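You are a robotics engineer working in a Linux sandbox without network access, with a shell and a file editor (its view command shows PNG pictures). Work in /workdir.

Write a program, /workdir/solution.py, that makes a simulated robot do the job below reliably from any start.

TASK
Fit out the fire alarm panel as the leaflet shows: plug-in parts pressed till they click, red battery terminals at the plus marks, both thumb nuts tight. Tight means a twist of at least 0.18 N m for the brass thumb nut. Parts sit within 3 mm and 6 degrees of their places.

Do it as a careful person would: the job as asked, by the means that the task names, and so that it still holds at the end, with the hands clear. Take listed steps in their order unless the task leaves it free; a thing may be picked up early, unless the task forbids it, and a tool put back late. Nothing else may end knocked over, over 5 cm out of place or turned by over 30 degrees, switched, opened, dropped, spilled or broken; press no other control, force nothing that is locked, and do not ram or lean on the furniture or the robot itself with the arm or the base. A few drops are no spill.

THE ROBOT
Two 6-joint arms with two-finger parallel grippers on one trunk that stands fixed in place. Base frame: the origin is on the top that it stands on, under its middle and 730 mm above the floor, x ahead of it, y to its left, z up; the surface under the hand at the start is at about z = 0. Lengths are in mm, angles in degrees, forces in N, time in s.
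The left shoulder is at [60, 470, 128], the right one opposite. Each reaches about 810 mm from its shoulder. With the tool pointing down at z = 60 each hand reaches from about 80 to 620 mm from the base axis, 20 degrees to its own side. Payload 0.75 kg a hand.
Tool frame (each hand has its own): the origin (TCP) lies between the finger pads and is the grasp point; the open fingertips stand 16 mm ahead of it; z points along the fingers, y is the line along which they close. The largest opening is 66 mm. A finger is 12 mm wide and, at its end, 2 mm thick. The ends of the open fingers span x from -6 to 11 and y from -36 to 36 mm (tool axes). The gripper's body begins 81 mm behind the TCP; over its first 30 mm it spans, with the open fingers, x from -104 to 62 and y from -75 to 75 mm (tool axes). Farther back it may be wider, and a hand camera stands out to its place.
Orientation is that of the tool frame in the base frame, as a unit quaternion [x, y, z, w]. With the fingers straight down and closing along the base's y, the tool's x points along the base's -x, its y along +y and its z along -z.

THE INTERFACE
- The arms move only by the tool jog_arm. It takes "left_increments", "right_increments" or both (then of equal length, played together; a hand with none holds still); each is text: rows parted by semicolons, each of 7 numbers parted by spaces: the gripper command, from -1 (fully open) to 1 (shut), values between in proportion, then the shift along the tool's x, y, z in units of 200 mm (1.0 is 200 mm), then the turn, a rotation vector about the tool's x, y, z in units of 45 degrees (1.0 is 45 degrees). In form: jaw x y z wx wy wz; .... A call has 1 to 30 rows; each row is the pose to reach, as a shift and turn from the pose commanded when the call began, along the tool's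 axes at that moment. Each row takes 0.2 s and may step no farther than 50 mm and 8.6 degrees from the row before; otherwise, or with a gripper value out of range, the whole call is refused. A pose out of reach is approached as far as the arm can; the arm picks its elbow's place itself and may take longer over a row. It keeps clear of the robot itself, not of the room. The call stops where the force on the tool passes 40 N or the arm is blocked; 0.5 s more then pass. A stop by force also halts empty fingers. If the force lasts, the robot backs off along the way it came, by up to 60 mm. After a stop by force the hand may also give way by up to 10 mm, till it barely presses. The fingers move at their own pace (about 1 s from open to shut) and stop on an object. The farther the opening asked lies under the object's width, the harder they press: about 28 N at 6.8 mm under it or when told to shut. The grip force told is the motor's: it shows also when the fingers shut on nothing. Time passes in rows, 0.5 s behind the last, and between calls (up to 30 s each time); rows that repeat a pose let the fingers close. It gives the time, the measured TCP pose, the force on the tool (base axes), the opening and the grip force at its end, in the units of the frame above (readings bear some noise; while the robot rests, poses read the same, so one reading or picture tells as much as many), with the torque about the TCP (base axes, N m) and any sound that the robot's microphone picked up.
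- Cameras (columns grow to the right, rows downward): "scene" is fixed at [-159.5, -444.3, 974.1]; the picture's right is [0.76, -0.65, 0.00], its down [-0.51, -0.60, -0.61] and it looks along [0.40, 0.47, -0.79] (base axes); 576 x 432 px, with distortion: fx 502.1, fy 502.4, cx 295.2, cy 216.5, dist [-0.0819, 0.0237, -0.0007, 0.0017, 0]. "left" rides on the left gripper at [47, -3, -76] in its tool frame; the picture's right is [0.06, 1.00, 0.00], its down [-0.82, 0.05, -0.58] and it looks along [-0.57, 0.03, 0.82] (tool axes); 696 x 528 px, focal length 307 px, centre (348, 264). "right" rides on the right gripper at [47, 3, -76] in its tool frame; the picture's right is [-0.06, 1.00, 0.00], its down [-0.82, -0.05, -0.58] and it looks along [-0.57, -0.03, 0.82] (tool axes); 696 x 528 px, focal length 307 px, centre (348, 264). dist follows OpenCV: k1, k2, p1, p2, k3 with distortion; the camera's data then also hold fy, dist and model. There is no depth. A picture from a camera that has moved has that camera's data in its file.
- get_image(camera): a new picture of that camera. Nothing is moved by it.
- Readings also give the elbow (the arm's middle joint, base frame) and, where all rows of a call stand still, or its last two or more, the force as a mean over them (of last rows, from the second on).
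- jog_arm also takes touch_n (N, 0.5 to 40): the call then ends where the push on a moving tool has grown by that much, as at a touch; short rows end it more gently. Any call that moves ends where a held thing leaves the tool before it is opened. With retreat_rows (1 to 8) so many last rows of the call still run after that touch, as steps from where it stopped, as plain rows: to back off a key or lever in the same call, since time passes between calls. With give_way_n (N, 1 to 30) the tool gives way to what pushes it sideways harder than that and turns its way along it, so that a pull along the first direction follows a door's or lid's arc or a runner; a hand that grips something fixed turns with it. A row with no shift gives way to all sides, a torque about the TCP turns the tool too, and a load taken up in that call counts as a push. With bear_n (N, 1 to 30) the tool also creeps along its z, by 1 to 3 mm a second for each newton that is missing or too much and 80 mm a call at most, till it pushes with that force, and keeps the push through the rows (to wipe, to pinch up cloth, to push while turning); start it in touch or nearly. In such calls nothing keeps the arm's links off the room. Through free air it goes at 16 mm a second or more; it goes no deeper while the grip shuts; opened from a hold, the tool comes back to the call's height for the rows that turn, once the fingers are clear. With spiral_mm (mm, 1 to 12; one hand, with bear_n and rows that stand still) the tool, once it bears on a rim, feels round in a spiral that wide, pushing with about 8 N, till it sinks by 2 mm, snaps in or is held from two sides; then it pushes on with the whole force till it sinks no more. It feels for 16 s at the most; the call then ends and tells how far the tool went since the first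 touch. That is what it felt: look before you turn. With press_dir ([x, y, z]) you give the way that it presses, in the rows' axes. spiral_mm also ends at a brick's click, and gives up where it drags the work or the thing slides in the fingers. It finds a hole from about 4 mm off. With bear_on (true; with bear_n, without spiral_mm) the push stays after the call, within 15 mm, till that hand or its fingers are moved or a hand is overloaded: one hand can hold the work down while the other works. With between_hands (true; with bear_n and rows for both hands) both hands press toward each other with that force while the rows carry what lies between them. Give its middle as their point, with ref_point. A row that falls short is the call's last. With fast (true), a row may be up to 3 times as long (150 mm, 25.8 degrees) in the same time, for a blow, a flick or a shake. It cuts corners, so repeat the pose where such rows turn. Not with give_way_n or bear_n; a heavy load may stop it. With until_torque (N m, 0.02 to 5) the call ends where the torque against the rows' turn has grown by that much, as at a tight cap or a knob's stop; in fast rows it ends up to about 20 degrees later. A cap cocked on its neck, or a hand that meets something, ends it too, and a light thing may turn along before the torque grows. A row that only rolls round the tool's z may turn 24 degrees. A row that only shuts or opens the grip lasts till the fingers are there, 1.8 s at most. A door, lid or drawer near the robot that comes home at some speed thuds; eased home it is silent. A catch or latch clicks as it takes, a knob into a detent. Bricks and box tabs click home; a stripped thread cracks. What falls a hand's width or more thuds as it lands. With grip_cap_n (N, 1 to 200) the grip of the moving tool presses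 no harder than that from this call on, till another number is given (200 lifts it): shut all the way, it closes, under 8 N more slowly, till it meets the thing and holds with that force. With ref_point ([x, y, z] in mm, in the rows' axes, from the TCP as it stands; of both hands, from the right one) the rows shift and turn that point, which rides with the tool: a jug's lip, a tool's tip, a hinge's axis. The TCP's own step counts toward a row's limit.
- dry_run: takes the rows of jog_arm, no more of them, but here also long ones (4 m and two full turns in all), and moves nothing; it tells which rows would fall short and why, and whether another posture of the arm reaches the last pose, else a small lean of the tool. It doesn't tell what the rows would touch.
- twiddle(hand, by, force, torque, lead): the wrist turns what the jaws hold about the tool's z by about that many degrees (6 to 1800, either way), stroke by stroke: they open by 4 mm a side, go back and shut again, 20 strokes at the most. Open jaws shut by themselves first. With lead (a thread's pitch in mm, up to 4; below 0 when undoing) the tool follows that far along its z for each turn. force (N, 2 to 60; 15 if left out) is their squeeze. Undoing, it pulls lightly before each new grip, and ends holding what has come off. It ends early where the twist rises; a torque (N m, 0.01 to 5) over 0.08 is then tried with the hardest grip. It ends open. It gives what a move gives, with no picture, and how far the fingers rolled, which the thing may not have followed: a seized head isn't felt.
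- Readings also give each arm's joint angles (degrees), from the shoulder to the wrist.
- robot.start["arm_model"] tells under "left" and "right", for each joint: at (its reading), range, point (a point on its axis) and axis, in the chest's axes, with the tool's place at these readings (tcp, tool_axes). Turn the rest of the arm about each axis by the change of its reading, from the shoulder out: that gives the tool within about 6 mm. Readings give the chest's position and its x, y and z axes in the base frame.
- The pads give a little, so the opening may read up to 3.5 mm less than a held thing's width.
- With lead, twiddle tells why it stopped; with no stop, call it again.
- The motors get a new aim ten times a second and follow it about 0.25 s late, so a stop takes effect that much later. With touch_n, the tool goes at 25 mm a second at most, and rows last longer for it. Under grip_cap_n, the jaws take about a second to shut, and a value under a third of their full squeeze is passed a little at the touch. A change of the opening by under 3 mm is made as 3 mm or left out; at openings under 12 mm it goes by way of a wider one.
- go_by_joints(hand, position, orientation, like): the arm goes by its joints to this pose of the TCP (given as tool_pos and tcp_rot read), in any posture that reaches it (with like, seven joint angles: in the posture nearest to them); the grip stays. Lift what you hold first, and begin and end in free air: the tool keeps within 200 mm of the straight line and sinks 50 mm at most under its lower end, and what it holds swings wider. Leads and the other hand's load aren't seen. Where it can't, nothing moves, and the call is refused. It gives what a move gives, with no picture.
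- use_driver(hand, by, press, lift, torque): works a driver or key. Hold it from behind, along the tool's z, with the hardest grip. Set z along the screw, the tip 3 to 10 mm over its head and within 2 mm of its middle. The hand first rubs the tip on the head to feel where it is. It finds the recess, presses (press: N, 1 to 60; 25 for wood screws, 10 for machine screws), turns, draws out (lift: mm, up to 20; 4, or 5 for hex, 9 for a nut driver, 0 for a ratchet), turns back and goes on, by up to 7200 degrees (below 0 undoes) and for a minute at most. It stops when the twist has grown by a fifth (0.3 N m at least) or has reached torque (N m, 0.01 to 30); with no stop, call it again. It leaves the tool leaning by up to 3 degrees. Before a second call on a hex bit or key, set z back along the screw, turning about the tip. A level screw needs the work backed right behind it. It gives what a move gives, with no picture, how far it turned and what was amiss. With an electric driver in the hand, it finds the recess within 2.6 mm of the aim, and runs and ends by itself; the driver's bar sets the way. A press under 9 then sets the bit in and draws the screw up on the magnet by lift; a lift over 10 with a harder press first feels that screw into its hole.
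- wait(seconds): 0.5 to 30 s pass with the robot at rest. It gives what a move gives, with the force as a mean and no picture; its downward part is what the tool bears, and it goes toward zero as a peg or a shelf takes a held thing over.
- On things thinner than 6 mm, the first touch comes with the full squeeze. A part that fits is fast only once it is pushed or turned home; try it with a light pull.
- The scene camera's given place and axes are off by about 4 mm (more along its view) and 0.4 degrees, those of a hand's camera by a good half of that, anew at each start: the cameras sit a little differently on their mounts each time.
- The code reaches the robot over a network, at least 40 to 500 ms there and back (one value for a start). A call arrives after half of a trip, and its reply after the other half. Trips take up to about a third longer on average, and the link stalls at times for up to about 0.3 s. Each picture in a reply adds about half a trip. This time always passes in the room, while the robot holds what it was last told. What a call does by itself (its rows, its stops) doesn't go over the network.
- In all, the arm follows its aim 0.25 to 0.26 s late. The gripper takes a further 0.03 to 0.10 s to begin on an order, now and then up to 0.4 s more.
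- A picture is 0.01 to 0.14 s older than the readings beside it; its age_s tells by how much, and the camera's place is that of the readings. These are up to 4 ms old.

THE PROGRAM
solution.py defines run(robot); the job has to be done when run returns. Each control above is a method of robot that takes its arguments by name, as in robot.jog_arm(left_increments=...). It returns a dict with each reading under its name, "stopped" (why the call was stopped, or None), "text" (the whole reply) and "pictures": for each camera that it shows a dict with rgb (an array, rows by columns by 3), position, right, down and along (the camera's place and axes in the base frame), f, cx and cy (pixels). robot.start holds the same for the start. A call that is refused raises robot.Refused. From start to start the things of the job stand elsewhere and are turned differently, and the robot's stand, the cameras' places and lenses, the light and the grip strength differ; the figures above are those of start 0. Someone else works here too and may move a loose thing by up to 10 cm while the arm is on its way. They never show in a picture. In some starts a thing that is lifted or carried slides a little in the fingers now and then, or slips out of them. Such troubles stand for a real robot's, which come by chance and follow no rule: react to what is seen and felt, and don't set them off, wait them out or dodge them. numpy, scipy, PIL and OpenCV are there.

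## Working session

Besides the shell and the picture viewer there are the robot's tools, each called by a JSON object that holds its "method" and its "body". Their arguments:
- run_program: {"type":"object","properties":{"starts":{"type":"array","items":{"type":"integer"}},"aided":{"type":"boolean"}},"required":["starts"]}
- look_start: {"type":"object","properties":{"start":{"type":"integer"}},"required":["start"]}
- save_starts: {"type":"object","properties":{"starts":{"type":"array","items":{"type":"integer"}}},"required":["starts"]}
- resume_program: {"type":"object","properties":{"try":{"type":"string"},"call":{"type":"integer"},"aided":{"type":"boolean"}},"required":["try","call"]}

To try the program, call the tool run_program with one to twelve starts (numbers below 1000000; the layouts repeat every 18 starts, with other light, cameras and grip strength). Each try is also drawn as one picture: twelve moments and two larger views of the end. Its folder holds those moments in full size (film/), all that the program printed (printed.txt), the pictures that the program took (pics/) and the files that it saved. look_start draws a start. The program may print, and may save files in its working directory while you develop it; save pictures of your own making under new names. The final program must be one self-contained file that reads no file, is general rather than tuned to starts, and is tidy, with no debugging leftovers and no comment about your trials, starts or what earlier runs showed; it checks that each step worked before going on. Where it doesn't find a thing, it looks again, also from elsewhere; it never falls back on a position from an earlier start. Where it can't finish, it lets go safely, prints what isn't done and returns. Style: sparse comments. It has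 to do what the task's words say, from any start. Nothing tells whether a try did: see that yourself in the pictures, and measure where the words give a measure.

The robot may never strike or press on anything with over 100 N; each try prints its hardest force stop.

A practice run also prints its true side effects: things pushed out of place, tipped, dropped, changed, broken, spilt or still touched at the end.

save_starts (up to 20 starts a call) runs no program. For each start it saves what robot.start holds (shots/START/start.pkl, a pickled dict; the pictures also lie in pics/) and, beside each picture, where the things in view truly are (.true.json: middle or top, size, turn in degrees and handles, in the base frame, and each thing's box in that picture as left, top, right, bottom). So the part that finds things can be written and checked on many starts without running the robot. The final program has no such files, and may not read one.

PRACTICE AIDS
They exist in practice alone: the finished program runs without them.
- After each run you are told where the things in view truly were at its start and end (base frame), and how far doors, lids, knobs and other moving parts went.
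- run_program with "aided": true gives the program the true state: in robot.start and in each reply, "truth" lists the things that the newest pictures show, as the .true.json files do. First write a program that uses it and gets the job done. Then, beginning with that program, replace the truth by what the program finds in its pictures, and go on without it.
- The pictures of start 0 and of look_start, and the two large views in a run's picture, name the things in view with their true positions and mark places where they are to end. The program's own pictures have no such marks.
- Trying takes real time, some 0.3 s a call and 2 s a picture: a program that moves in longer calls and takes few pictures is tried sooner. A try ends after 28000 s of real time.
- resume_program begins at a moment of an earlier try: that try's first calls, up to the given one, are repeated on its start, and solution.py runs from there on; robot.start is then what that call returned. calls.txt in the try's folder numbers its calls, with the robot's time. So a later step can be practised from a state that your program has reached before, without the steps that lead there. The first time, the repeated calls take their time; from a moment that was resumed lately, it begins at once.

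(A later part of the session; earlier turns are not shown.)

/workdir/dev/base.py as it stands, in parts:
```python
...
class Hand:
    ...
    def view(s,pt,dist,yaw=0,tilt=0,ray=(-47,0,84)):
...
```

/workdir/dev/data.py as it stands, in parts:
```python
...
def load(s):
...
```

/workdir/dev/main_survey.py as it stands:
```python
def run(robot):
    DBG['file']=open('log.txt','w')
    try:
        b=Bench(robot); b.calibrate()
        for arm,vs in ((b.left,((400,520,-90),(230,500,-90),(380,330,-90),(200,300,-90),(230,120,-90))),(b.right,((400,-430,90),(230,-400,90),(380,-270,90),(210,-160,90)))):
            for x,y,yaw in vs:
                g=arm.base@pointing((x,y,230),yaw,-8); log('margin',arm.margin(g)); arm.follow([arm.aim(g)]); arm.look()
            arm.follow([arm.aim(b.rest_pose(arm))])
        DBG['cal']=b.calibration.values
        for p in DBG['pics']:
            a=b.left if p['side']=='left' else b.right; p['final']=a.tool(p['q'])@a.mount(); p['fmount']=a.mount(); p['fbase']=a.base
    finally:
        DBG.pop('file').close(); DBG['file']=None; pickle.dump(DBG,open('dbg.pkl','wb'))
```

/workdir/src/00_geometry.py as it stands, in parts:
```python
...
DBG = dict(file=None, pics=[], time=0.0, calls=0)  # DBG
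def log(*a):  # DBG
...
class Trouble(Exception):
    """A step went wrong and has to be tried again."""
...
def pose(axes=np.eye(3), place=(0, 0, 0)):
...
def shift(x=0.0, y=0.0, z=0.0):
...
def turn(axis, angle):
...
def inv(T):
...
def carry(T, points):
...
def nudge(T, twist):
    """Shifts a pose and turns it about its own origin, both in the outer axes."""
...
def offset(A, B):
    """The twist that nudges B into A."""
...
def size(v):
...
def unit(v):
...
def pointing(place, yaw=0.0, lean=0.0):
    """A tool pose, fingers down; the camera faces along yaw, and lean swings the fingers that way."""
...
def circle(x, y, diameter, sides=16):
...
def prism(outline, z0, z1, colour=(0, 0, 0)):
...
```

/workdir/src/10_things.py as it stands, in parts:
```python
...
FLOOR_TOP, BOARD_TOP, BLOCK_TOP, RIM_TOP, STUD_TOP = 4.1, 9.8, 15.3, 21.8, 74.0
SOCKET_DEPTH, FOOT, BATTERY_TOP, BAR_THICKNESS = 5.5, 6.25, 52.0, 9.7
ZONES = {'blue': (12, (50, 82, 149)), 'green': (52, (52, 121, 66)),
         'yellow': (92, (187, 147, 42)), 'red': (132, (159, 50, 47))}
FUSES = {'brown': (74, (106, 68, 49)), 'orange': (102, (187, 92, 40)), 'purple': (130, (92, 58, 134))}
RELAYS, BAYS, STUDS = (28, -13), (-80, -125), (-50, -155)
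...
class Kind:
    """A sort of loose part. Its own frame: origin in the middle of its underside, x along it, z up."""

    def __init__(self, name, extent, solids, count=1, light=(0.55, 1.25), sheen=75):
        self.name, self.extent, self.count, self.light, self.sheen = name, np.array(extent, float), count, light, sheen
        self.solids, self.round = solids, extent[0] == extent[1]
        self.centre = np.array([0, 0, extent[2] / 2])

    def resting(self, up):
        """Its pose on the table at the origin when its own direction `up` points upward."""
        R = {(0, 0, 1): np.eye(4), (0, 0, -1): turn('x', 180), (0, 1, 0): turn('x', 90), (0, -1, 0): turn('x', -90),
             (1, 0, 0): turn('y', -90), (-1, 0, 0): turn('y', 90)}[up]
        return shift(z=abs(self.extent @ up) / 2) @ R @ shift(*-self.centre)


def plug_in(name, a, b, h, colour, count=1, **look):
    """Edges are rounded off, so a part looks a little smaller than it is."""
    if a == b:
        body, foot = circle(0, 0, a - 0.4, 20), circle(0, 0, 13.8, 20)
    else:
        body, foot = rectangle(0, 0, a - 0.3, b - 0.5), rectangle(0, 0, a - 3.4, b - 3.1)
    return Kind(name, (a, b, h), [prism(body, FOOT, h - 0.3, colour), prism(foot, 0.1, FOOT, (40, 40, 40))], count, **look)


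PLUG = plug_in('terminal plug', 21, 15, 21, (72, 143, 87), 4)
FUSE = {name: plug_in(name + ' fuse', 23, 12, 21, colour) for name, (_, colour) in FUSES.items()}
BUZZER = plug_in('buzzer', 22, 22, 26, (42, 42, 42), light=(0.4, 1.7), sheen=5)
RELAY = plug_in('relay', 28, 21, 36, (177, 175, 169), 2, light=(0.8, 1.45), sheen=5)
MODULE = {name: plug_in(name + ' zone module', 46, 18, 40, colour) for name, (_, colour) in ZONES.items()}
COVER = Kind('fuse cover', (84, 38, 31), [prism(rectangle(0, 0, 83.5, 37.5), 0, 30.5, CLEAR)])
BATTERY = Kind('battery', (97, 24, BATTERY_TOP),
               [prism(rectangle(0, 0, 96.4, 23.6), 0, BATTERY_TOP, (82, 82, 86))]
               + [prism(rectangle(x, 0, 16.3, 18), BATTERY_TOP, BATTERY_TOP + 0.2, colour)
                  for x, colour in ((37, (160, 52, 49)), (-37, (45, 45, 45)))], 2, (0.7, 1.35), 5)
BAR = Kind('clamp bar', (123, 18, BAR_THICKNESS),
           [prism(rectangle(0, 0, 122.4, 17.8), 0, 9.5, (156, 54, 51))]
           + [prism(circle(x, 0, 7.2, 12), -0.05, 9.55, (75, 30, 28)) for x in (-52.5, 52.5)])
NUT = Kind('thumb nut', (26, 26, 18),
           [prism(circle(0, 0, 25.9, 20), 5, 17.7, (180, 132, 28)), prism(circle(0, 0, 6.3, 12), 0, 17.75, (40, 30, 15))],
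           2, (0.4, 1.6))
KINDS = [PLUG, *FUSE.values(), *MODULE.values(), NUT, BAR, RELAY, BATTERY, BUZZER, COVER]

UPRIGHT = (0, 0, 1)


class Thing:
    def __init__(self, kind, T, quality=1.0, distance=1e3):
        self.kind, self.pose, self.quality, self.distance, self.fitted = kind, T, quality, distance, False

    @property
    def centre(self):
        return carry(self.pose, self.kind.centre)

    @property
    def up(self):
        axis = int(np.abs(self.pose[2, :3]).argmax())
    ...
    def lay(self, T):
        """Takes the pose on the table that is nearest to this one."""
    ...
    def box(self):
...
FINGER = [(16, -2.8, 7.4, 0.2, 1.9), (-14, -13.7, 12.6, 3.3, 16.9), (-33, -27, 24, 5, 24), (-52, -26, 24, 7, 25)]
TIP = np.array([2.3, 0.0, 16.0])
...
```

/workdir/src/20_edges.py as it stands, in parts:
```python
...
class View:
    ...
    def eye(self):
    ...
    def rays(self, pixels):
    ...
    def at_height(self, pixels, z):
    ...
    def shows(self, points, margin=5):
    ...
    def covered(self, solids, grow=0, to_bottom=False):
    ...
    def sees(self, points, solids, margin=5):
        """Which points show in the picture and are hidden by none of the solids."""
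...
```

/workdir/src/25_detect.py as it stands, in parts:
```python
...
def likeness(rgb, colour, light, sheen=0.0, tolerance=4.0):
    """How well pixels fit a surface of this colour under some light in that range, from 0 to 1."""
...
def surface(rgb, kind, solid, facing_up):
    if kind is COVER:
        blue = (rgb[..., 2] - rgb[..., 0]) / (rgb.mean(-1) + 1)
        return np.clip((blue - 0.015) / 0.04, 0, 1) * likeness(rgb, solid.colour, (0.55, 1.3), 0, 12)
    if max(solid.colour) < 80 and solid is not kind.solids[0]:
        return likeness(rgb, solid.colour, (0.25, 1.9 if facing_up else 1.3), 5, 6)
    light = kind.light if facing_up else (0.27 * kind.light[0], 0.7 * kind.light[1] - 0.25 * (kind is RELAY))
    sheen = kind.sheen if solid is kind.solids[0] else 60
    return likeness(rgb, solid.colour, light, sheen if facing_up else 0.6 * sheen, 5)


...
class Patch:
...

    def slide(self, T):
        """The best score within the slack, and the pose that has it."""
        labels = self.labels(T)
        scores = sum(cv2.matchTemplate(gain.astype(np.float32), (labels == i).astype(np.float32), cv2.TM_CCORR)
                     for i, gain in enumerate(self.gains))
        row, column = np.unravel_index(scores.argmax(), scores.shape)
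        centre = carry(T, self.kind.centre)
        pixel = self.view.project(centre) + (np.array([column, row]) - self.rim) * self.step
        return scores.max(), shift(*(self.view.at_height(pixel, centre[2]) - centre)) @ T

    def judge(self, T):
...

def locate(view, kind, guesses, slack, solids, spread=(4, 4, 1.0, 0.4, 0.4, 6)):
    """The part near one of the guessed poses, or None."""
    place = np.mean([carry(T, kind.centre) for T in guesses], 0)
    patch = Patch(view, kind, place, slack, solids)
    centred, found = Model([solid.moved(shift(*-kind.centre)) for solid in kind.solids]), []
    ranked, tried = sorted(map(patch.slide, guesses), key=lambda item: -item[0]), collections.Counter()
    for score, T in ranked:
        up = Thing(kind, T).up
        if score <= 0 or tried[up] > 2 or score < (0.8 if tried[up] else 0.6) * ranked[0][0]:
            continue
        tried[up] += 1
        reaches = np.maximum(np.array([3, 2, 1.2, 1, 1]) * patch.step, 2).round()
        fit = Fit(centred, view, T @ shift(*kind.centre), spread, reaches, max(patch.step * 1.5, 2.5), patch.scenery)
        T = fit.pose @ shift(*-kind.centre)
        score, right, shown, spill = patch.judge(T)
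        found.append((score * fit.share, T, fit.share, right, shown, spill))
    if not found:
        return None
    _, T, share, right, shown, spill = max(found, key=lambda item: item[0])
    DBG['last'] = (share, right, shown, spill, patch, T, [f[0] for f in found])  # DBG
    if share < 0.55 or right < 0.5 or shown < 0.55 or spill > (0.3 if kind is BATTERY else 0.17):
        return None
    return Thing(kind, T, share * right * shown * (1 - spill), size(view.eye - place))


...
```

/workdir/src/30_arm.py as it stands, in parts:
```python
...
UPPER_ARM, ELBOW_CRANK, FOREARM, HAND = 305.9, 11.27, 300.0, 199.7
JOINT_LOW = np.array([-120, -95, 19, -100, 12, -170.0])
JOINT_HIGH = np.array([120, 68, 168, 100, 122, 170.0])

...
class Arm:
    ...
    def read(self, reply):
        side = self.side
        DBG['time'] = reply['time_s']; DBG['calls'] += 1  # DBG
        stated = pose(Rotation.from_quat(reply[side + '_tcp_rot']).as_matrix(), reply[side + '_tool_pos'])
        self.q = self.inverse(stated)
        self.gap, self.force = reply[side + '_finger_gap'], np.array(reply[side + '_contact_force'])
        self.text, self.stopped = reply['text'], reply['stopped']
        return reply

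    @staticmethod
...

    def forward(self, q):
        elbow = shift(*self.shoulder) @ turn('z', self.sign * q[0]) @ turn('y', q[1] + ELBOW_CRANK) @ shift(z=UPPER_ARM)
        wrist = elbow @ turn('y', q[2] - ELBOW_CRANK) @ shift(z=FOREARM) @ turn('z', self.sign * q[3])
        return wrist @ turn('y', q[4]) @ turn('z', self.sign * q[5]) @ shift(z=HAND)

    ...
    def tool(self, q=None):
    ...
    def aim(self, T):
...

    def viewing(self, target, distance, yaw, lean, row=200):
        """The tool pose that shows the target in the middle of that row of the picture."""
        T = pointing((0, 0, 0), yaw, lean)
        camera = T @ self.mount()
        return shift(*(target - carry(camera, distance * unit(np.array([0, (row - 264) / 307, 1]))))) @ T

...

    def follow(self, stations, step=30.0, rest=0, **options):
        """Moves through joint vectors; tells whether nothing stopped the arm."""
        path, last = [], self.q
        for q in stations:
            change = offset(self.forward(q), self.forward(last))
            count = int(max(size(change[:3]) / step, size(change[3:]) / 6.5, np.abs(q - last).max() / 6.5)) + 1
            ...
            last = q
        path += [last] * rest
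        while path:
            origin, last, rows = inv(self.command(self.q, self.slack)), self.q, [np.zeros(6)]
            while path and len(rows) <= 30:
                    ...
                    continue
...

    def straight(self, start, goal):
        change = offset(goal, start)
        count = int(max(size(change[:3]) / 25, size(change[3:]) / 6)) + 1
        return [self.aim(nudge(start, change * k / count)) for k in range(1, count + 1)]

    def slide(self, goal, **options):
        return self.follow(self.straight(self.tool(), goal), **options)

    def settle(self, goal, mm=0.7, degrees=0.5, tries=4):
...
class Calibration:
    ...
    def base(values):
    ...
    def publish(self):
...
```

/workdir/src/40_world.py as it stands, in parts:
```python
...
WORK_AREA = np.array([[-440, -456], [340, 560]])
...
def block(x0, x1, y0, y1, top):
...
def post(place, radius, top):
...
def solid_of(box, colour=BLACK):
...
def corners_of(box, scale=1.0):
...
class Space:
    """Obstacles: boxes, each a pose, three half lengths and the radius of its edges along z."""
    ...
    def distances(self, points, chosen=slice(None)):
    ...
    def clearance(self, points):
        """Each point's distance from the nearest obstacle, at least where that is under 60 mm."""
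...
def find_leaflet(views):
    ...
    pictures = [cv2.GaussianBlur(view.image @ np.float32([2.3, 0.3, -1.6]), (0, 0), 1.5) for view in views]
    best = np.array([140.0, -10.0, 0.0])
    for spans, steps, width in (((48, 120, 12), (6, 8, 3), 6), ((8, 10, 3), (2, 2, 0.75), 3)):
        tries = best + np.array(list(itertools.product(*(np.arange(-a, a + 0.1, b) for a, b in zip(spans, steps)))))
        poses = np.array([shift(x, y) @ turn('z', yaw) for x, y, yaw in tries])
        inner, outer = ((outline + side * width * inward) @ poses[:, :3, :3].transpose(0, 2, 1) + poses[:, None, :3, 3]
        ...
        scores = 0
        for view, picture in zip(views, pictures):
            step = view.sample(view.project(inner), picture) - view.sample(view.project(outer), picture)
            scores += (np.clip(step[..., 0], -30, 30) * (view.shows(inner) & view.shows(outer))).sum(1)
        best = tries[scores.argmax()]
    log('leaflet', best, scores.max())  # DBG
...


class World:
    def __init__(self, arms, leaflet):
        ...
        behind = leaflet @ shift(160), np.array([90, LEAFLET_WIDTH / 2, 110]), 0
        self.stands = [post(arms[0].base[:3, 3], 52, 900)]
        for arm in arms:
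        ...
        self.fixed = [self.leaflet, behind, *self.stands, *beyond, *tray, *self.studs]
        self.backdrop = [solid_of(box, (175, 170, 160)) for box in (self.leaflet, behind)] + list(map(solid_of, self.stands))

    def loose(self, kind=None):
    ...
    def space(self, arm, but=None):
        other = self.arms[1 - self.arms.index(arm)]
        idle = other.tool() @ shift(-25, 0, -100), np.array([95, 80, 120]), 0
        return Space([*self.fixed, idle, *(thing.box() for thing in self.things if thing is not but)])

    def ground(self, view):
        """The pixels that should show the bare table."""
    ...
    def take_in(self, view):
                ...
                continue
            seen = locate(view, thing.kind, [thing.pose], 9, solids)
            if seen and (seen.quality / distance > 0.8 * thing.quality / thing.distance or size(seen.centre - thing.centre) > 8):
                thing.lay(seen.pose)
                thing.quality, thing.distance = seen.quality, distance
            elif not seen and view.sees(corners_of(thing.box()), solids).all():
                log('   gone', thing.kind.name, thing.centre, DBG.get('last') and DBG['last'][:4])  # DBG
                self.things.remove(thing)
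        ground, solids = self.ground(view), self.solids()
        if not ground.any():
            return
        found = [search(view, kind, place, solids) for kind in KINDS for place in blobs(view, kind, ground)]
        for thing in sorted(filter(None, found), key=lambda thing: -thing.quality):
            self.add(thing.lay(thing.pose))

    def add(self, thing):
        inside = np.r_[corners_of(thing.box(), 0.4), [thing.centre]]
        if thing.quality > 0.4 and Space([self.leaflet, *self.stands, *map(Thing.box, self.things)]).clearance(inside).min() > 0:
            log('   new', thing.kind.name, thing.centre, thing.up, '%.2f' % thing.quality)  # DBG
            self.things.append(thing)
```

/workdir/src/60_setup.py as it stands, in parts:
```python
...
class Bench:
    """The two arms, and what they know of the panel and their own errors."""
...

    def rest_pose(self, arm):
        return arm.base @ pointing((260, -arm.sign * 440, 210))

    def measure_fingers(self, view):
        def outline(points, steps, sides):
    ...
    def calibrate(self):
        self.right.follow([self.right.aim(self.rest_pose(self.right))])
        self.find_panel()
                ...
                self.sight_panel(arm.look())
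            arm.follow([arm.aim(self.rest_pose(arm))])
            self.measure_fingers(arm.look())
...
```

View /tmp/m.png

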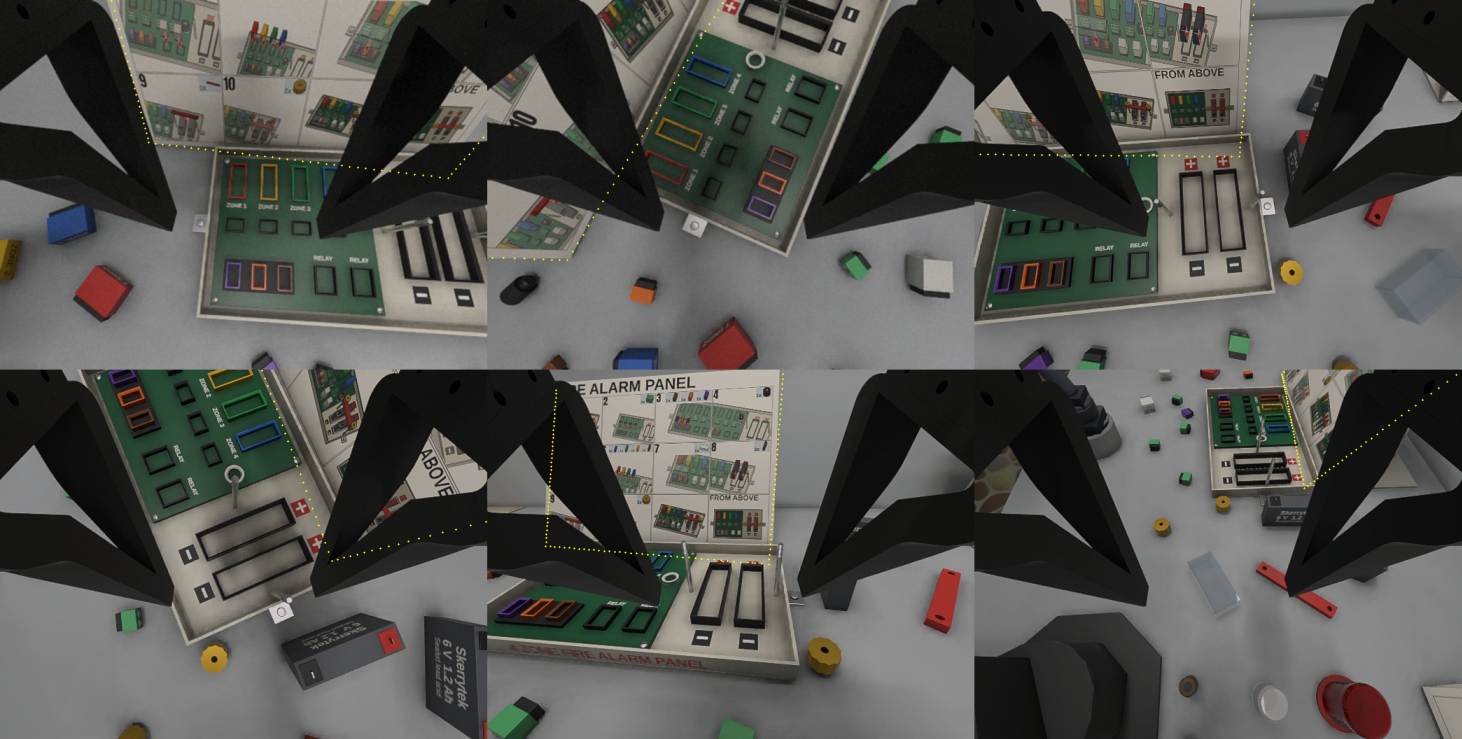

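```bash
cd /workdir; python3 - <<'E'
p='src/10_things.py'; s=open(p).read()
s=s.replace("5, 17.7, (180, 132, 28))","5, 17.7, (140, 110, 33))").replace("2, (0.4, 1.6))\n","2, (0.5, 2.2))\n")
s=s.replace("self.kind, self.pose, self.quality, self.distance, self.fitted = kind, T, quality, distance, False",
"self.kind, self.pose, self.quality, self.distance = kind, T, quality, distance\n        self.fitted, self.misses = False, 0")
open(p,'w').write(s)

p='src/25_detect.py'; s=open(p).read()
s=s.replace("""        return np.clip((blue - 0.015) / 0.04, 0, 1) * likeness(rgb, solid.colour, (0.55, 1.3), 0, 12)
""","""        tinted = np.clip((blue - 0.015) / 0.04, 0, 1) * likeness(rgb, solid.colour, (0.5, 1.3), 0, 12)
        return np.maximum(tinted, 0.8 * (rgb.min(-1) > 185))
""")
s=s.replace("sheen if facing_up else 0.6 * sheen, 5)","sheen if facing_up else 0.6 * sheen, 8 if kind is NUT else 5)")
s=s.replace('''    def slide(self, T):
        """The best score within the slack, and the pose that has it."""''','''    def slide(self, T, level):
        """The best score within the slack, and the pose that has it: as high as before, or as far from the camera."""''')
s=s.replace("""        return scores.max(), shift(*(self.view.at_height(pixel, centre[2]) - centre)) @ T
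""","""        place = self.view.at_height(pixel, centre[2]) if level else \\
            self.view.eye + unit(self.view.rays(pixel)) * size(centre - self.view.eye)
        return scores.max(), shift(*(place - centre)) @ T
""")
s=s.replace("spread=(4, 4, 1.0, 0.4, 0.4, 6)):","spread=(4, 4, 1.0, 0.4, 0.4, 6), level=True):")
s=s.replace("ranked, tried = sorted(map(patch.slide, guesses), key=lambda item: -item[0]), collections.Counter()",
"ranked, tried = sorted((patch.slide(T, level) for T in guesses), key=lambda item: -item[0]), collections.Counter()")
open(p,'w').write(s)

p='src/40_world.py'; s=open(p).read()
s=s.replace("""    best = np.array([140.0, -10.0, 0.0])
""","""    for view, picture in zip(views, pictures):
        picture[~view.free | view.covered([solid_of(block(-100, 100, -165, 165, RIM_TOP))], 2)] = np.nan
    best = np.array([148.0, 0.0, 0.0])
""")
s=s.replace("""        poses = np.array([shift(x, y)""","""        tries = tries[tries[:, 0] - 165 * np.abs(np.radians(tries[:, 2])) > 92]
        poses = np.array([shift(x, y)""")
s=s.replace("scores += (np.clip(step[..., 0], -30, 30) * (view.shows(inner) & view.shows(outer))).sum(1)","scores += np.nansum(np.clip(step[..., 0], -30, 30) * view.shows(inner), 1)")
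s=s.replace("""        self.backdrop = [solid_of(box, (175, 170, 160)) for box in (self.leaflet, behind)] + list(map(solid_of, self.stands))
""","""        lugs = [block(-13, 13, y - 12, y + 12, 2) for y in (-174, 174)]
        self.backdrop = [solid_of(box, (175, 170, 160)) for box in (self.leaflet, behind, *lugs)]
        self.backdrop += map(solid_of, self.stands)
""")
s=s.replace("self.stands = [post(arms[0].base[:3, 3], 52, 900)]","self.stands = [post(arms[0].base[:3, 3], radius, top) for radius, top in ((52, 50), (40, 900))]")
a=s.index("            seen = locate(view, thing.kind, [thing.pose], 9"); b=s.index("        ground, solids = self.ground(view)")
s=s[:a]+"""            seen = locate(view, thing.kind, [thing.pose], 9, solids)
            if seen:
                thing.misses = 0
                if seen.quality / distance > 0.8 * thing.quality / thing.distance or size(seen.centre - thing.centre) > 8:
                    thing.lay(seen.pose)
                    thing.quality, thing.distance = seen.quality, distance
            elif view.sees(corners_of(thing.box()), solids).all():
                log('   missed', thing.kind.name, thing.centre, np.array(DBG['last'][:4]))  # DBG
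                thing.misses += 1
                if thing.misses > 1:
                    self.things.remove(thing)
"""+s[b:]
a=s.index("    def add(self, thing):")
s=s[:a]+'''    def add(self, thing):
        """Takes a find as real unless something better known stands in its place."""
        def overlaps(a, b):
            return Space([b]).clearance(np.r_[corners_of(a, 0.5), [a[0][:3, 3]]]).min() == 0

        rivals = [other for other in self.things if overlaps(thing.box(), other.box()) or overlaps(other.box(), thing.box())]
        if thing.quality > 0.4 and all(not other.fitted and other.quality < 0.85 * thing.quality for other in rivals) \\
                and not any(overlaps(thing.box(), box) for box in (self.leaflet, *self.stands)):
            log('   new', thing.kind.name, thing.centre, thing.up, '%.2f' % thing.quality, [o.kind.name for o in rivals])  # DBG
            self.things = [other for other in self.things if other not in rivals] + [thing]


'''
open(p,'w').write(s)

p='src/30_arm.py'; s=open(p).read()
s=s.replace("""    def forward(self, q):
        elbow = shift(*self.shoulder) @ turn('z', self.sign * q[0]) @ turn('y', q[1] + ELBOW_CRANK) @ shift(z=UPPER_ARM)
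        wrist = elbow @ turn(""","""    def elbow(self, q):
        return shift(*self.shoulder) @ turn('z', self.sign * q[0]) @ turn('y', q[1] + ELBOW_CRANK) @ shift(z=UPPER_ARM)

    def forward(self, q):
        wrist = self.elbow(q) @ turn(""")
s=s.replace("JOINT_LOW = np.array([-120, -95, 19, -100, 12, -170.0])\nJOINT_HIGH = np.array([120, 68, 168, 100, 122, 170.0])",
"JOINT_LOW = np.array([-120, -95, 19, -100, 12, -171.0])\nJOINT_HIGH = np.array([120, 67, 170, 100, 123, 171.0])")
s=s.replace("""        self.text, self.stopped = reply['text'], reply['stopped']
""","""        self.text, self.stopped = reply['text'], reply['stopped']
        DBG['text'] = self.text  # DBG
""")
a=s.index("    def follow("); b=s.index("        while path:\n            origin")
s=s[:a]+'''    def between(self, start, goal, step):
        change = offset(self.forward(goal), self.forward(start))
        count = int(max(size(change[:3]) / step, size(change[3:]) / 6.5, np.abs(goal - start).max() / 6.5)) + 1
        return [start + (goal - start) * k / count for k in range(1, count + 1)]

    def follow(self, stations, step=30.0, **options):
        """Moves through joint vectors; tells whether nothing stopped the arm."""
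        path = [q for a, b in zip([self.q, *stations], stations) for q in self.between(a, b, step)]
'''+s[b:]
s=s.replace("""    def straight(self, start, goal):
        change = offset(goal, start)
        count = int(max(size(change[:3]) / 25, size(change[3:]) / 6)) + 1
        return [self.aim(nudge(start, change * k / count)) for k in range(1, count + 1)]

    def slide(self, goal, **options):
        return self.follow(self.straight(self.tool(), goal), **options)
""","""    def straight(self, start, goal, step=12.0):
        change = offset(goal, start)
        count = int(max(size(change[:3]) / step, size(change[3:]) / 6)) + 1
        return [self.aim(nudge(start, change * k / count)) for k in range(1, count + 1)]

    def slide(self, *goals, step=12.0, **options):
        \"\"\"Moves the tool in straight lines through these poses.\"\"\"
        legs = zip([self.tool(), *goals], goals)
        return self.follow([q for start, goal in legs for q in self.straight(start, goal, step)], **options)
""")
open(p,'w').write(s)
E
cat > src/50_plan.py <<'E'
# ---------------------------------------------------------------- choosing grips and ways

WIDEST, BACK_OFF, LIFT = 54, 42, 22
Plan = collections.namedtuple('Plan', 'cost arm grip width opening goal final')


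def hand_outline(gap):
    """Points on the hand, in its own frame, and the room that each one needs."""
    sections, points = np.array(FINGER[::-1], float).T, []
    for z in (16, 12, 7, 1, -6, -14, -23, -33, -43, -52, -66):
        x0, x1, y0, y1 = (np.interp(z, sections[0], column) for column in sections[1:])
        points += [(x, side * (gap / 2 + y), z) for x in np.linspace(x0, x1, 4) for y in (y0, y1) for side in (-1, 1)]
    points += itertools.product((-38, -4, 30), np.linspace(-75, 75, 7), (-81, -100))
    camera = (54, -70), (42, -76), (62, -82), (55, -110), (-60, -84), (-83, -88), (-106, -92), (-118, -115), (-70, -130)
    points += [(x, y, z) for x, z in camera for y in (-25, 0, 25)]
    points += [(x, y, z) for x, y in circle(0, 0, 80, 8) for z in (-135, -175, -215)]
    points = np.array(points, float)
    return points, 1.5 + 0.06 * (TIP[2] - points[:, 2])


class Sweep:
    """The room round an arm with its fingers at some gap, and perhaps with a load."""

    def __init__(self, arm, space, gap, load=None, extra=0.0):
        self.arm, self.space = arm, space
        self.points, self.needs = hand_outline(gap)
        if load is not None:
            counts = np.ceil(load[1] / 6).astype(int) + 1
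            grid = carry(load[0], list(itertools.product(*map(np.linspace, -load[1], load[1], counts))))
            self.points, self.needs = np.r_[self.points, grid], np.r_[self.needs, np.full(len(grid), 3.0)]
        self.needs = self.needs + extra

    def room(self, q):
        """The least ratio of room to need; under 1 is too tight."""
        T = self.arm.tool(q)
        points = carry(T, self.points)
        forearm = np.linspace(carry(T, (0, 0, -HAND)), (self.arm.base @ self.arm.elbow(q))[:3, 3], 7)[:-2]
        return min((np.minimum(self.space.clearance(points), points[:, 2]) / self.needs).min(),
                   self.space.clearance(forearm).min() / 45)

    def cost(self, T, lift=LIFT):
        """How awkward it is to work at this tool pose, to back off from it and to lift; None where it can't be done."""
        poses = T, T @ shift(z=-BACK_OFF), shift(z=lift) @ T
        margin = min(map(self.arm.margin, poses))
        if margin < 0:
            return None
        room = 9.0
        for P in (T, T @ shift(z=-0.3 * BACK_OFF), T @ shift(z=-0.6 * BACK_OFF), poses[1]):
            room = min(room, self.room(self.arm.aim(P)))
            if room < 1:
                return None
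        return max(0, 1 - margin / 10) + max(0, 1 - (room - 1) / 0.8)

    def raised(self, T, height, back=0):
        T = shift(-back, 0, max(height - T[2, 3], 0)) @ T
        reach = carry(T, (0, 0, -HAND)) - carry(self.arm.base, self.arm.shoulder)
        excess = size(reach[:2]) - np.sqrt(max(600 ** 2 - reach[2] ** 2, 0))
        return np.clip(self.arm.aim(shift(*(-unit(reach[:2]) * max(excess, 0))) @ T), JOINT_LOW, JOINT_HIGH)

    def clear(self, stations, room):
        legs = zip(stations, stations[1:])
        return all(self.room(q) >= room for a, b in legs for q in self.arm.between(a, b, 18))

    def way(self, goal):
        """Joint vectors that lead up, across and down to the goal, no higher than need be."""
        arm, start, end = self.arm, self.arm.tool(), self.arm.aim(goal)
        rooms = [min(1, 0.85 * self.room(q)) for q in (arm.q, end)]
        options = itertools.product((0, 70, 90, 110, 135, 160, 200, 250, 310), (0, 70, -70, 140))
        for height, back in sorted(options, key=lambda option: option[0] + abs(option[1])):
            a, b = self.raised(start, height), self.raised(goal, height)
            across = [a, self.raised(arm.tool((a + b) / 2), height, back), b] if back else [a, b]
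            if self.clear(across, 1) and self.clear([arm.q, a], rooms[0]) and self.clear([end, b], rooms[1]):
                log('   way', height, back)  # DBG
                path = arm.between(arm.q, a, 18) + [q for p, r in zip(across, across[1:]) for q in arm.between(p, r, 29)]
                return path + [b] + arm.between(b, end, 14)
        raise Trouble('there is no clear way for the %s arm' % arm.side)


def next_up(kind, up):
    """The side to turn upward next, by a quarter turn about an axis that the fingers can span."""
    if up[2] == 0 and abs(np.cross(up, UPRIGHT) @ kind.extent) <= WIDEST:
        return UPRIGHT
    return (0, 1, 0) if up[2] and kind.extent[0] <= WIDEST else (1, 0, 0)


def grip_at(tip, across, direction):
    axes = np.array([np.cross(across, direction), across, direction]).T
    return pose(axes, tip - axes @ TIP)


def turning_grips(kind, up, new_up):
    """Grips that slant so far that the hand clears the table before and after a quarter turn."""
    up, new_up = np.array(up), np.array(new_up)
    across = np.cross(up, new_up)
    for tilt, cost in ((38, 0), (35, 0.3), (41, 0.3), (32, 0.8)):
        direction = -up * np.cos(np.radians(tilt)) - new_up * np.sin(np.radians(tilt))
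        tip = kind.centre + [0, 0, kind.foot / 2] + 5 * direction
        for axis, least in ((up, 2.6 + 5.1 * np.sin(np.radians(tilt))), (new_up, 7.0)):
            tip = tip + axis * max(0, least - (tip - kind.centre) @ axis - abs(kind.extent @ axis) / 2)
        yield cost, grip_at(tip, across, direction), abs(kind.extent @ across)


def level_grips(kind, up):
    """Grips from above."""
    up = np.array(up)
    height = abs(kind.extent @ up)
    for across in np.r_[np.eye(3), -np.eye(3)]:
        width, along = abs(kind.extent @ across), np.cross(across, up)
        if across @ up or width > WIDEST or kind.round and across[0] and up[2]:
            continue
        length = abs(kind.extent @ along)
        slides = (0, 12, -12, 20, -20, 27, -27) if length > 90 else (0,)
        for lean, slide, share in itertools.product((0, 10, -10, 20, -20, 30, -30), slides, (1, 0.65)):
            direction = -up * np.cos(np.radians(lean)) + along * np.sin(np.radians(lean))
            depth = min(0.6 * height if height > 24 else 12, 20, height - 2.6 - 5.1 * abs(direction @ along)) * share
            tip = kind.centre + up * (height / 2 - depth) + along * slide + (direction @ along) * along * depth / 2
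            if up[2] == 0 and across[2] == 0:
                tip[2] += kind.foot / 2
            cost = (lean / 15) ** 2 + abs(slide) / 15 + 2 * (1 - share) + 0.4 * (width > length) + (across[2] != 0)
            if depth > 5 and (share == 1 or depth > 7.5):
                yield cost, grip_at(tip, across, direction), width


class Planner:
    """Finds the next move of a part: into its place, or to a spot on the table from where that gets easier."""

    def __init__(self, world, thing, seats, avoid=()):
        self.world, self.thing, self.kind, self.avoid = world, thing, thing.kind, avoid
        self.spaces = {arm: world.space(arm, thing) for arm in world.arms}
        self.sweeps = {}
        self.endings = self.ways_in(seats)

    def cost(self, arm, gap, T):
        if (arm, gap) not in self.sweeps:
            self.sweeps[arm, gap] = Sweep(arm, self.spaces[arm], gap)
        return self.sweeps[arm, gap].cost(T)

    def ways_in(self, seats):
        plans = []
        for cost, grip, width in sorted(level_grips(self.kind, UPRIGHT), key=lambda option: option[0]):
            if plans and cost > min(plans)[0] + 1.5 or self.kind is NUT and grip[2, 2] > -0.999:
                continue
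            for arm, seat in itertools.product(self.world.arms, seats):
                more = self.cost(arm, width + 5, seat @ grip)
                if more is not None:
                    facing = 0.002 * abs(arm.aim(seat @ grip)[5]) + 1e-6 * len(plans)
                    plans.append(Plan(cost + more + facing, arm, grip, width, None, seat, True))
        return [plan for plan in sorted(plans) if plan.cost < min(plans).cost + 2][:16]

    def picks(self, T, plans):
        """Those plans that can start with the part at this pose, with the cost of that added."""
        spins = range(0, 360, 30) if self.kind.round and abs(T[2, 2]) > 0.9 else (0,)
        for plan, spin in itertools.product(plans, spins):
            grip = turn('z', spin) @ plan.grip
            for slack, penalty in ((14, 0), (8, 0.6)):
                opening = min(plan.width + slack, 66)
                more = self.cost(plan.arm, opening, T @ grip)
                if more is not None:
                    more += penalty + 0.001 * abs(plan.arm.aim(T @ grip)[5])
                    more += 3 * sum(arm is plan.arm and size(P[:3] - (T @ grip)[:3]) < 6 and size(P[:3, :3] - (T @ grip)[:3, :3]) < 0.3
                                    for arm, P in self.avoid)
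                    goal = None if plan.goal is None else plan.goal @ turn('z', -spin)
                    yield plan._replace(cost=plan.cost + more, grip=grip, opening=opening, goal=goal)
                    break

    def starts(self, grips):
        return [Plan(cost + 0.5 * (arm is not self.endings[0].arm), arm, grip, width, None, None, False)
                for cost, grip, width in grips for arm in self.world.arms]

    def onward(self, T):
        """The cost of the next pick if the part stood like this, or None."""
        up = Thing(self.kind, T).up
        plans = self.endings[:6] if up == UPRIGHT else self.starts(list(turning_grips(self.kind, up, next_up(self.kind, up)))[:1])
        plan = next(self.picks(T, plans), None)
        return plan and plan.cost - (self.endings[0].cost if up == UPRIGHT else 0)

    def spots(self):
        """Free places on the table, the handiest first."""
        (x0, y0), (_, y1) = WORK_AREA
        grid = np.array(list(itertools.product(np.arange(x0 + 120, 140, 25.0), np.arange(y0 + 70, y1 - 90, 25.0), [5.0])))
        grid = np.r_[[[*self.thing.centre[:2], 5]], grid]
        free = Space([*self.world.fixed, block(-100, 100, -186, 186, 10),
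                      *(thing.box() for thing in self.world.things if thing is not self.thing)]).distances(grid).min(0)
        free -= max(size(self.kind.extent[:2]), size(self.kind.extent[::2]) * (self.thing.up != UPRIGHT)) / 2
        costs = (np.linalg.norm(grid - self.thing.centre, axis=1) / 250 + np.maximum(0, 45 - free) / 25
                 + np.linalg.norm(grid - self.endings[0].goal[:3, 3], axis=1) / 500)
        return [(costs[i], grid[i]) for i in np.argsort(costs) if free[i] > 14]

    def move(self, grips, new_up):
        picks = sorted(self.picks(self.thing.pose, self.starts(grips)), key=lambda plan: plan.cost)
        picks = [plan for arm in self.world.arms for plan in [plan for plan in picks if plan.arm is arm][:3]]
        best = None
        for cost, spot in self.spots() if picks else ():
            if best and cost + min(plan.cost for plan in picks) > best.cost - 0.5:
                break
            for yaw, plan in itertools.product(range(0, 360, 20), picks):
                goal = shift(*spot[:2]) @ turn('z', yaw) @ self.kind.resting(new_up)
                total = cost + plan.cost + size(plan.arm.aim(goal @ plan.grip) - plan.arm.aim(self.thing.pose @ plan.grip)) / 500
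                for stage in (lambda: self.cost(plan.arm, plan.opening, goal @ plan.grip), lambda: self.onward(goal)):
                    more = None if best and total > best.cost else stage()
                    total = np.inf if more is None else total + more
                    if more is None:
                        break
                if total < (best.cost if best else np.inf):
                    best = plan._replace(cost=total, goal=goal)
        return best

    def plan(self):
        kind, up = self.kind, self.thing.up
        if not self.endings:
            raise Trouble('no hand has room at the place of the %s' % kind.name)
        if up == UPRIGHT:
            plan = min(self.picks(self.thing.pose, self.endings), key=lambda plan: plan.cost, default=None)
            good = plan and plan.cost < self.endings[0].cost + 2.8
        else:
            plan = self.move(list(turning_grips(kind, up, next_up(kind, up))), next_up(kind, up))
            good = plan and plan.cost < 5.5
        plan = plan if good else self.move(list(level_grips(kind, up)), up) or plan
        if not plan:
            raise Trouble('no hand can take the %s where it lies' % kind.name)
        return plan


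E
python3 - <<'E'
p='/workdir/src/10_things.py'; s=open(p).read()
s=s.replace("light=(0.55, 1.25), sheen=75):","light=(0.55, 1.25), sheen=75, foot=0.0):")
s=s.replace("self.solids, self.round = solids, extent[0] == extent[1]","self.solids, self.foot, self.round = solids, foot, extent[0] == extent[1]")
s=s.replace("""    return Kind(name, (a, b, h), [prism(body, FOOT, h - 0.3, colour), prism(foot, 0.1, FOOT, (40, 40, 40))], count, **look)""",
"""    solids = [prism(body, FOOT, h - 0.3, colour), prism(foot, 0.1, FOOT, (40, 40, 40))]
    return Kind(name, (a, b, h), solids, count, foot=FOOT, **look)""")
s=s.replace("""UPRIGHT = (0, 0, 1)
""","""UPRIGHT = (0, 0, 1)

# The job in the leaflet's order: a kind and its place.
SEATS = ([(PLUG, shift(-2, y, BOARD_TOP) @ turn('z', 90)) for y, _ in ZONES.values()]
         + [(FUSE[name], shift(-58, y, BLOCK_TOP)) for name, (y, _) in FUSES.items()]
         + [(BUZZER, shift(12, -20, BOARD_TOP))]
         + [(RELAY, shift(-58, y, BOARD_TOP)) for y in RELAYS[::-1]]
         + [(MODULE[name], shift(55, y, BOARD_TOP)) for name, (y, _) in ZONES.items()]
         + [(COVER, shift(-58, 102, BOARD_TOP) @ turn('z', 90))]
         + [(BATTERY, shift(0, y, FLOOR_TOP)) for y in BAYS]
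         + [(BAR, shift(0, np.mean(STUDS), FLOOR_TOP + BATTERY_TOP) @ turn('z', 90))]
         + [(NUT, shift(0, y, FLOOR_TOP + BATTERY_TOP + BAR_THICKNESS)) for y in STUDS])
""")
s=s.replace("""    def resting(self, up):""","""    def alike(self, T):
        \"\"\"The poses that look the same as this one.\"\"\"
        return [T @ turn('z', a) for a in range(0, 360, 30 if self.round else 360 if self is BATTERY else 180)]

    def resting(self, up):""")
open(p,'w').write(s)
E
cat > dev/t_plan.py <<'E'
import sys,time; sys.path.insert(0,'/workdir/dev')
from t_world import *
def bench_of(s):
    D=load(s); r=type('R',(),{})(); r.start=pickle.load(open(f'/workdir/shots/{s}/start.pkl','rb')); b=S.Bench(r)
    b.calibration.values=D['cal'].copy(); b.calibration.values[2]-=1.1; b.calibration.publish()
    W=pickle.load(open(f'/tmp/world{s}.pkl','rb')); L=W['leaflet'] if s!=17 else shift(115,50)
    w=World(b.arms,L); w.things=[Thing(KINDS[k],T) for k,T in W['things'] if not (abs(T[0,3])<30 and abs(T[1,3])<185)]
    for a in b.arms: a.q=a.aim(b.rest_pose(a))
    return b,w
if __name__=='__main__':
  verbose='v' in sys.argv
  for s in [int(a) for a in sys.argv[1:] if a!='v']:
    b,w=bench_of(s); n=0; t0=time.time(); worst=0
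    for kind,seat in SEATS:
        L=w.loose(kind)
        if not L: continue
        t=min(L,key=lambda t:size(t.centre-seat[:3,3]))
        for k in range(6):
            t1=time.time()
            try: p=Planner(w,t,kind.alike(seat)).plan()
            except Trouble as e: print(s,'TROUBLE',e,t.centre); w.things.remove(t); break
            n+=1; a=p.arm; P=t.pose@p.grip; G=p.goal@p.grip; worst=max(worst,time.time()-t1)
            if verbose: print('%-18s %-5s cost %.1f w %d/%d'%(kind.name,a.side,p.cost,p.width,p.opening),t.centre.round(),t.up,'->',p.goal[:3,3].round(),'tilt %.0f %.0f'%tuple(np.degrees(np.arccos(np.clip([-P[2,2],-G[2,2]],-1,1)))),a.aim(P).round(),a.aim(G).round(),'%.1fs'%(time.time()-t1))
            try:
                for o in b.arms:
                    if o is not a: o.q=o.aim(b.rest_pose(o))
                Sweep(a,w.space(a),p.opening,None,5).way(P@shift(z=-BACK_OFF)); a.q=a.aim(shift(z=LIFT)@P)
                Sweep(a,w.space(a,t),p.width,Thing(kind,inv(p.grip)).box(),5).way(shift(z=LIFT)@G); a.q=a.aim(G@shift(z=-BACK_OFF))
            except Trouble as e: print(s,'WAY',kind.name,e)
            t.pose=p.goal
            if p.final: t.fitted=True; break
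        else: print(s,'LOOP',kind.name)
    print(s,n,'moves %.0f s worst %.0f'%(time.time()-t0,worst),flush=True)
E
sed -i "s/^    def space(self, arm, but=None):\n//" src/40_world.py
python3 - <<'E'
p='/workdir/src/40_world.py'; s=open(p).read()
s=s.replace("idle = other.tool() @ shift(-25, 0, -100), np.array([95, 80, 120]), 0","idle = other.rest_pose() @ shift(-25, 0, -100), np.array([95, 80, 120]), 0")
open(p,'w').write(s)
p='/workdir/src/30_arm.py'; s=open(p).read()
s=s.replace("    def viewing(","    def rest_pose(self):\n        return self.base @ pointing((260, -self.sign * 440, 210))\n\n    def viewing(")
open(p,'w').write(s)
p='/workdir/src/60_setup.py'; s=open(p).read()
s=s.replace("    def rest_pose(self, arm):\n        return arm.base @ pointing((260, -arm.sign * 440, 210))\n\n","")
s=s.replace("self.rest_pose(self.right)","self.right.rest_pose()").replace("self.rest_pose(arm)","arm.rest_pose()")
open(p,'w').write(s)
E
sed -i 's/b.rest_pose(a))/a.rest_pose())/; s/b.rest_pose(o))/o.rest_pose())/' dev/t_plan.py; sed -i 's/b.rest_pose(arm)/arm.rest_pose()/' dev/main_survey.py
dev/build.sh dev/main_survey.py; export OMP_NUM_THREADS=1 OPENBLAS_NUM_THREADS=1; timeout 550 python3 dev/t_plan.py v 0
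```

```text
terminal plug      left  cost 2.3 w 21/35 [-165.   43.    8.] (0, 1, 0) -> [-270.   14.    0.] tilt 35 55 [ 70.  47.  64.  -9. 104.  -7.] [  58.   28.  112.   59.   67. -134.] 0.5s
terminal plug      left  cost 0.1 w 15/29 [-270.   14.   10.] (0, 0, 1) -> [-2. 12. 10.] tilt 0 0 [ 83.  21. 101.  -4.  58.  22.] [ 53.  41.  65.  -4.  75. -38.] 0.3s
terminal plug      left  cost 1.9 w 21/35 [-189.   -2.    8.] (0, 1, 0) -> [-195.   39.    0.] tilt 35 55 [ 80.  52.  55. -19. 106. -25.] [ 97.  24. 119. -74.  61. 137.] 0.5s
0 WAY terminal plug there is no clear way for the left arm
terminal plug      left  cost 0.1 w 15/29 [-195.   39.   10.] (0, 0, 1) -> [-2. 52. 10.] tilt 0 0 [ 72.  20. 103.  -4.  57. -29.] [ 50.  34.  76.  -4.  70. -41.] 0.2s
terminal plug      left  cost 2.1 w 21/35 [-208.  117.    8.] (0, 1, 0) -> [-195.   39.    0.] tilt 35 55 [ 52.  22. 110.  25.  73.  39.] [ 97.  24. 119. -74.  61. 137.] 0.4s
terminal plug      left  cost 0.1 w 15/29 [-195.   39.   10.] (0, 0, 1) -> [-2. 92. 10.] tilt 0 0 [ 72.  20. 103.  -4.  57. -29.] [ 47.  29.  86.  -4.  66. -44.] 0.2s
terminal plug      left  cost 1.5 w 21/35 [-267.  100.    8.] (0, 1, 0) -> [-267.  100.    0.] tilt 38 52 [ 94.  -2. 149. -94.  22. -60.] [  64.   36.   93.   21.   98. -154.] 0.3s
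terminal plug      left  cost 0.1 w 15/29 [-267.  100.   10.] (0, 0, 1) -> [ -2. 132.  10.] tilt 0 0 [ 81.   8. 121.  -4.  51. -41.] [ 43.  24.  94.  -4.  62. -48.] 0.2s
brown fuse         left  cost 2.3 w 23/37 [-57. 257.   6.] (0, 1, 0) -> [-20. 314.   0.] tilt 35 55 [ 41.  29.  98. -17.  86. -17.] [  -2.   33.  101.   32.   91. -148.] 0.3s
brown fuse         left  cost 0.1 w 12/26 [-20. 314.  10.] (0, 0, 1) -> [-58.  74.  15.] tilt 0 0 [ 21.   8. 121.  -4.  51. -20.] [53. 24. 92. -4. 64. 52.] 0.3s
orange fuse        left  cost 1.6 w 23/37 [102. 222.   6.] (0, 1, 0) -> [ 98. 281.   6.] tilt 0 0 [  26.   32.   84.   -4.   64. -123.] [  19.   29.   90.   -4.   62. -113.] 0.5s
orange fuse        left  cost 1.0 w 23/37 [105. 289.   6.] (0, 1, 0) -> [105. 289.   0.] tilt 38 52 [ 5. 45. 70. 25. 91. 47.] [  -3.   34.   98.   53.   69. -126.] 0.2s
orange fuse        left  cost 0.1 w 12/26 [105. 289.  10.] (0, 0, 1) -> [-58. 102.  15.] tilt 0 0 [19. 28. 89. -4. 63. 17.] [51. 21. 98. -4. 61. 50.] 0.3s
purple fuse        left  cost 1.7 w 23/37 [161. 373.   6.] (0, 1, 0) -> [161. 373.   0.] tilt 35 55 [ 19.  25. 105. -53.  38. -90.] [ 27.  33. 102. -76.  57. 125.] 0.3s
purple fuse        left  cost 0.1 w 12/26 [161. 373.  10.] (0, 0, 1) -> [-58. 130.  15.] tilt 0 0 [  8.  35.  77.  -4.  68. -34.] [ 48.  18. 103.  -4.  59.  47.] 0.2s
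buzzer             left  cost 2.3 w 22/36 [-145.  129.   11.] (0, 1, 0) -> [-170.  114.    0.] tilt 35 55 [ 64.  34.  88. -12.  92. -11.] [ 79.  41.  86. -31. 103. 154.] 0.4s
buzzer             left  cost 0.1 w 22/36 [-170.  114.   13.] (0, 0, 1) -> [ 12. -20.  10.] tilt 0 0 [ 64.  11. 117.  -4.  53.  13.] [ 54.  49.  49.  -4.  82. -67.] 0.8s
relay              left  cost 2.2 w 28/42 [-102.  269.   10.] (0, 1, 0) -> [-95. 289.   0.] tilt 35 55 [ 52.  18. 116. -26.  75. -27.] [   2.   22.  121.   35.   82. -151.] 0.3s
relay              left  cost 0.1 w 21/35 [-95. 289.  18.] (0, 0, 1) -> [-58. -13.  10.] tilt 0 0 [ 31.  -2. 133.  -4.  50. -10.] [59. 38. 69. -4. 73. 58.] 0.3s
relay              left  cost 2.7 w 28/42 [190. 267.  10.] (0, 1, 0) -> [196. 251.  10.] tilt 20 20 [19. 32. 86. -6. 43.  4.] [ 12.  37.  75.  16.  59. -69.] 0.5s
relay              left  cost 1.3 w 28/42 [190. 267.  10.] (0, 1, 0) -> [130. 264.   0.] tilt 38 52 [ 5. 36. 86. 42. 52. 86.] [ 39.  27. 108. -78.  50. 122.] 0.4s
relay              left  cost 0.3 w 21/35 [130. 264.  18.] (0, 0, 1) -> [-58.  28.  10.] tilt 0 0 [ 20.  33.  80.  -4.  68. 139.] [57. 31. 81. -4. 68. 56.] 0.2s
blue zone module   left  cost 1.3 w 46/60 [-34. 441.   9.] (0, 1, 0) -> [-34. 441.   0.] tilt 38 52 [  9.  27. 104. -20.  85. -19.] [ 28.  18. 124. -51.  74. 146.] 0.3s
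blue zone module   left  cost 0.1 w 18/32 [-34. 441.  20.] (0, 0, 1) -> [55. 12. 10.] tilt 0 0 [ -2.   2. 127.  -4.  51.  -3.] [48. 50. 45. -4. 85. 47.] 0.2s
green zone module  left  cost 1.6 w 46/60 [ 33. 243.   9.] (0, 1, 0) -> [ 30. 264.   0.] tilt 35 55 [ 38.  40.  77. -23.  93. -30.] [   5.   39.   88.   37.   94. -139.] 0.2s
green zone module  left  cost 0.1 w 18/32 [ 30. 264.  20.] (0, 0, 1) -> [55. 52. 10.] tilt 0 0 [ 25.  17. 105.  -4.  58. -16.] [45. 42. 60. -4. 78. 44.] 0.2s
yellow zone module left  cost 1.9 w 46/60 [-193.  372.    9.] (0, 1, 0) -> [-157.  354.    9.] tilt 10 10 [ 16. -17. 152.   1.  55.  22.] [ 19. -14. 149.   8.  50.  59.] 0.6s
yellow zone module left  cost 1.1 w 46/60 [-170.  339.    9.] (0, 1, 0) -> [-170.  339.    0.] tilt 38 52 [ 70.  -3. 151. -43.  59. -32.] [  -8.   11.  137.   28.   78. -159.] 0.3s
yellow zone module left  cost 0.1 w 18/32 [-170.  339.   20.] (0, 0, 1) -> [55. 92. 10.] tilt 0 0 [ 29. -19. 149.  -4.  50. -12.] [42. 36. 71. -4. 73. 41.] 0.3s
red zone module    left  cost 1.1 w 46/60 [-140.  201.    9.] (0, 1, 0) -> [-170.  214.    0.] tilt 38 52 [ 27.  -3. 151.  69.  35.  56.] [ 88.  13. 133. -52.  72. 149.] 0.4s
red zone module    left  cost 0.1 w 18/32 [-170.  214.   20.] (0, 0, 1) -> [ 55. 132.  10.] tilt 0 0 [ 54.  -4. 134.  -4.  50.  -7.] [38. 31. 79. -4. 70. 37.] 0.3s
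fuse cover         right cost 2.2 w 38/52 [-207. -278.   16.] (0, 0, 1) -> [-220. -186.    0.] tilt 0 0 [ 61.  -2. 134.   3.  49.  23.] [ 70.  11. 117.   3.  53.  -9.] 15.4s
fuse cover         left  cost 0.7 w 38/52 [-220. -186.   16.] (0, 0, 1) -> [-58. 102.  10.] tilt 10 10 [ 80.  57.  36.  -0.  78. 158.] [ 54.  26.  91. -11.  72. -34.] 0.1s
battery            right cost 1.9 w 24/38 [  36. -263.   26.] (0, 0, 1) -> [  0. -80.   4.] tilt 0 0 [32. 28. 84.  3. 68. 28.] [49. 50. 44.  3. 86. 50.] 0.3s
battery            right cost 2.0 w 24/38 [  48. -370.   26.] (0, 0, 1) -> [   0. -125.    4.] tilt 10 10 [20. 27. 87.  3. 77. -2.] [  54.   29.   82.   -6.   63. -122.] 0.3s
clamp bar          right cost 0.2 w 18/32 [ -55. -323.    5.] (0, 0, 1) -> [   0. -102.   56.] tilt 0 0 [ 35.  10. 121.   3.  50. -68.] [ 51.  39.  59.   3.  82. -39.] 0.2s
0 TROUBLE no hand has room at the place of the thumb nut [-150.2   -81.63    9.  ]
thumb nut          right cost 0.0 w 26/40 [-197.  -67.    9.] (0, 0, 1) -> [   0. -155.   66.] tilt 0 0 [72. 30. 86.  3. 64.  5.] [ 47.  30.  73.   3.  77. -13.] 0.7s
0 37 moves 29 s worst 15
```

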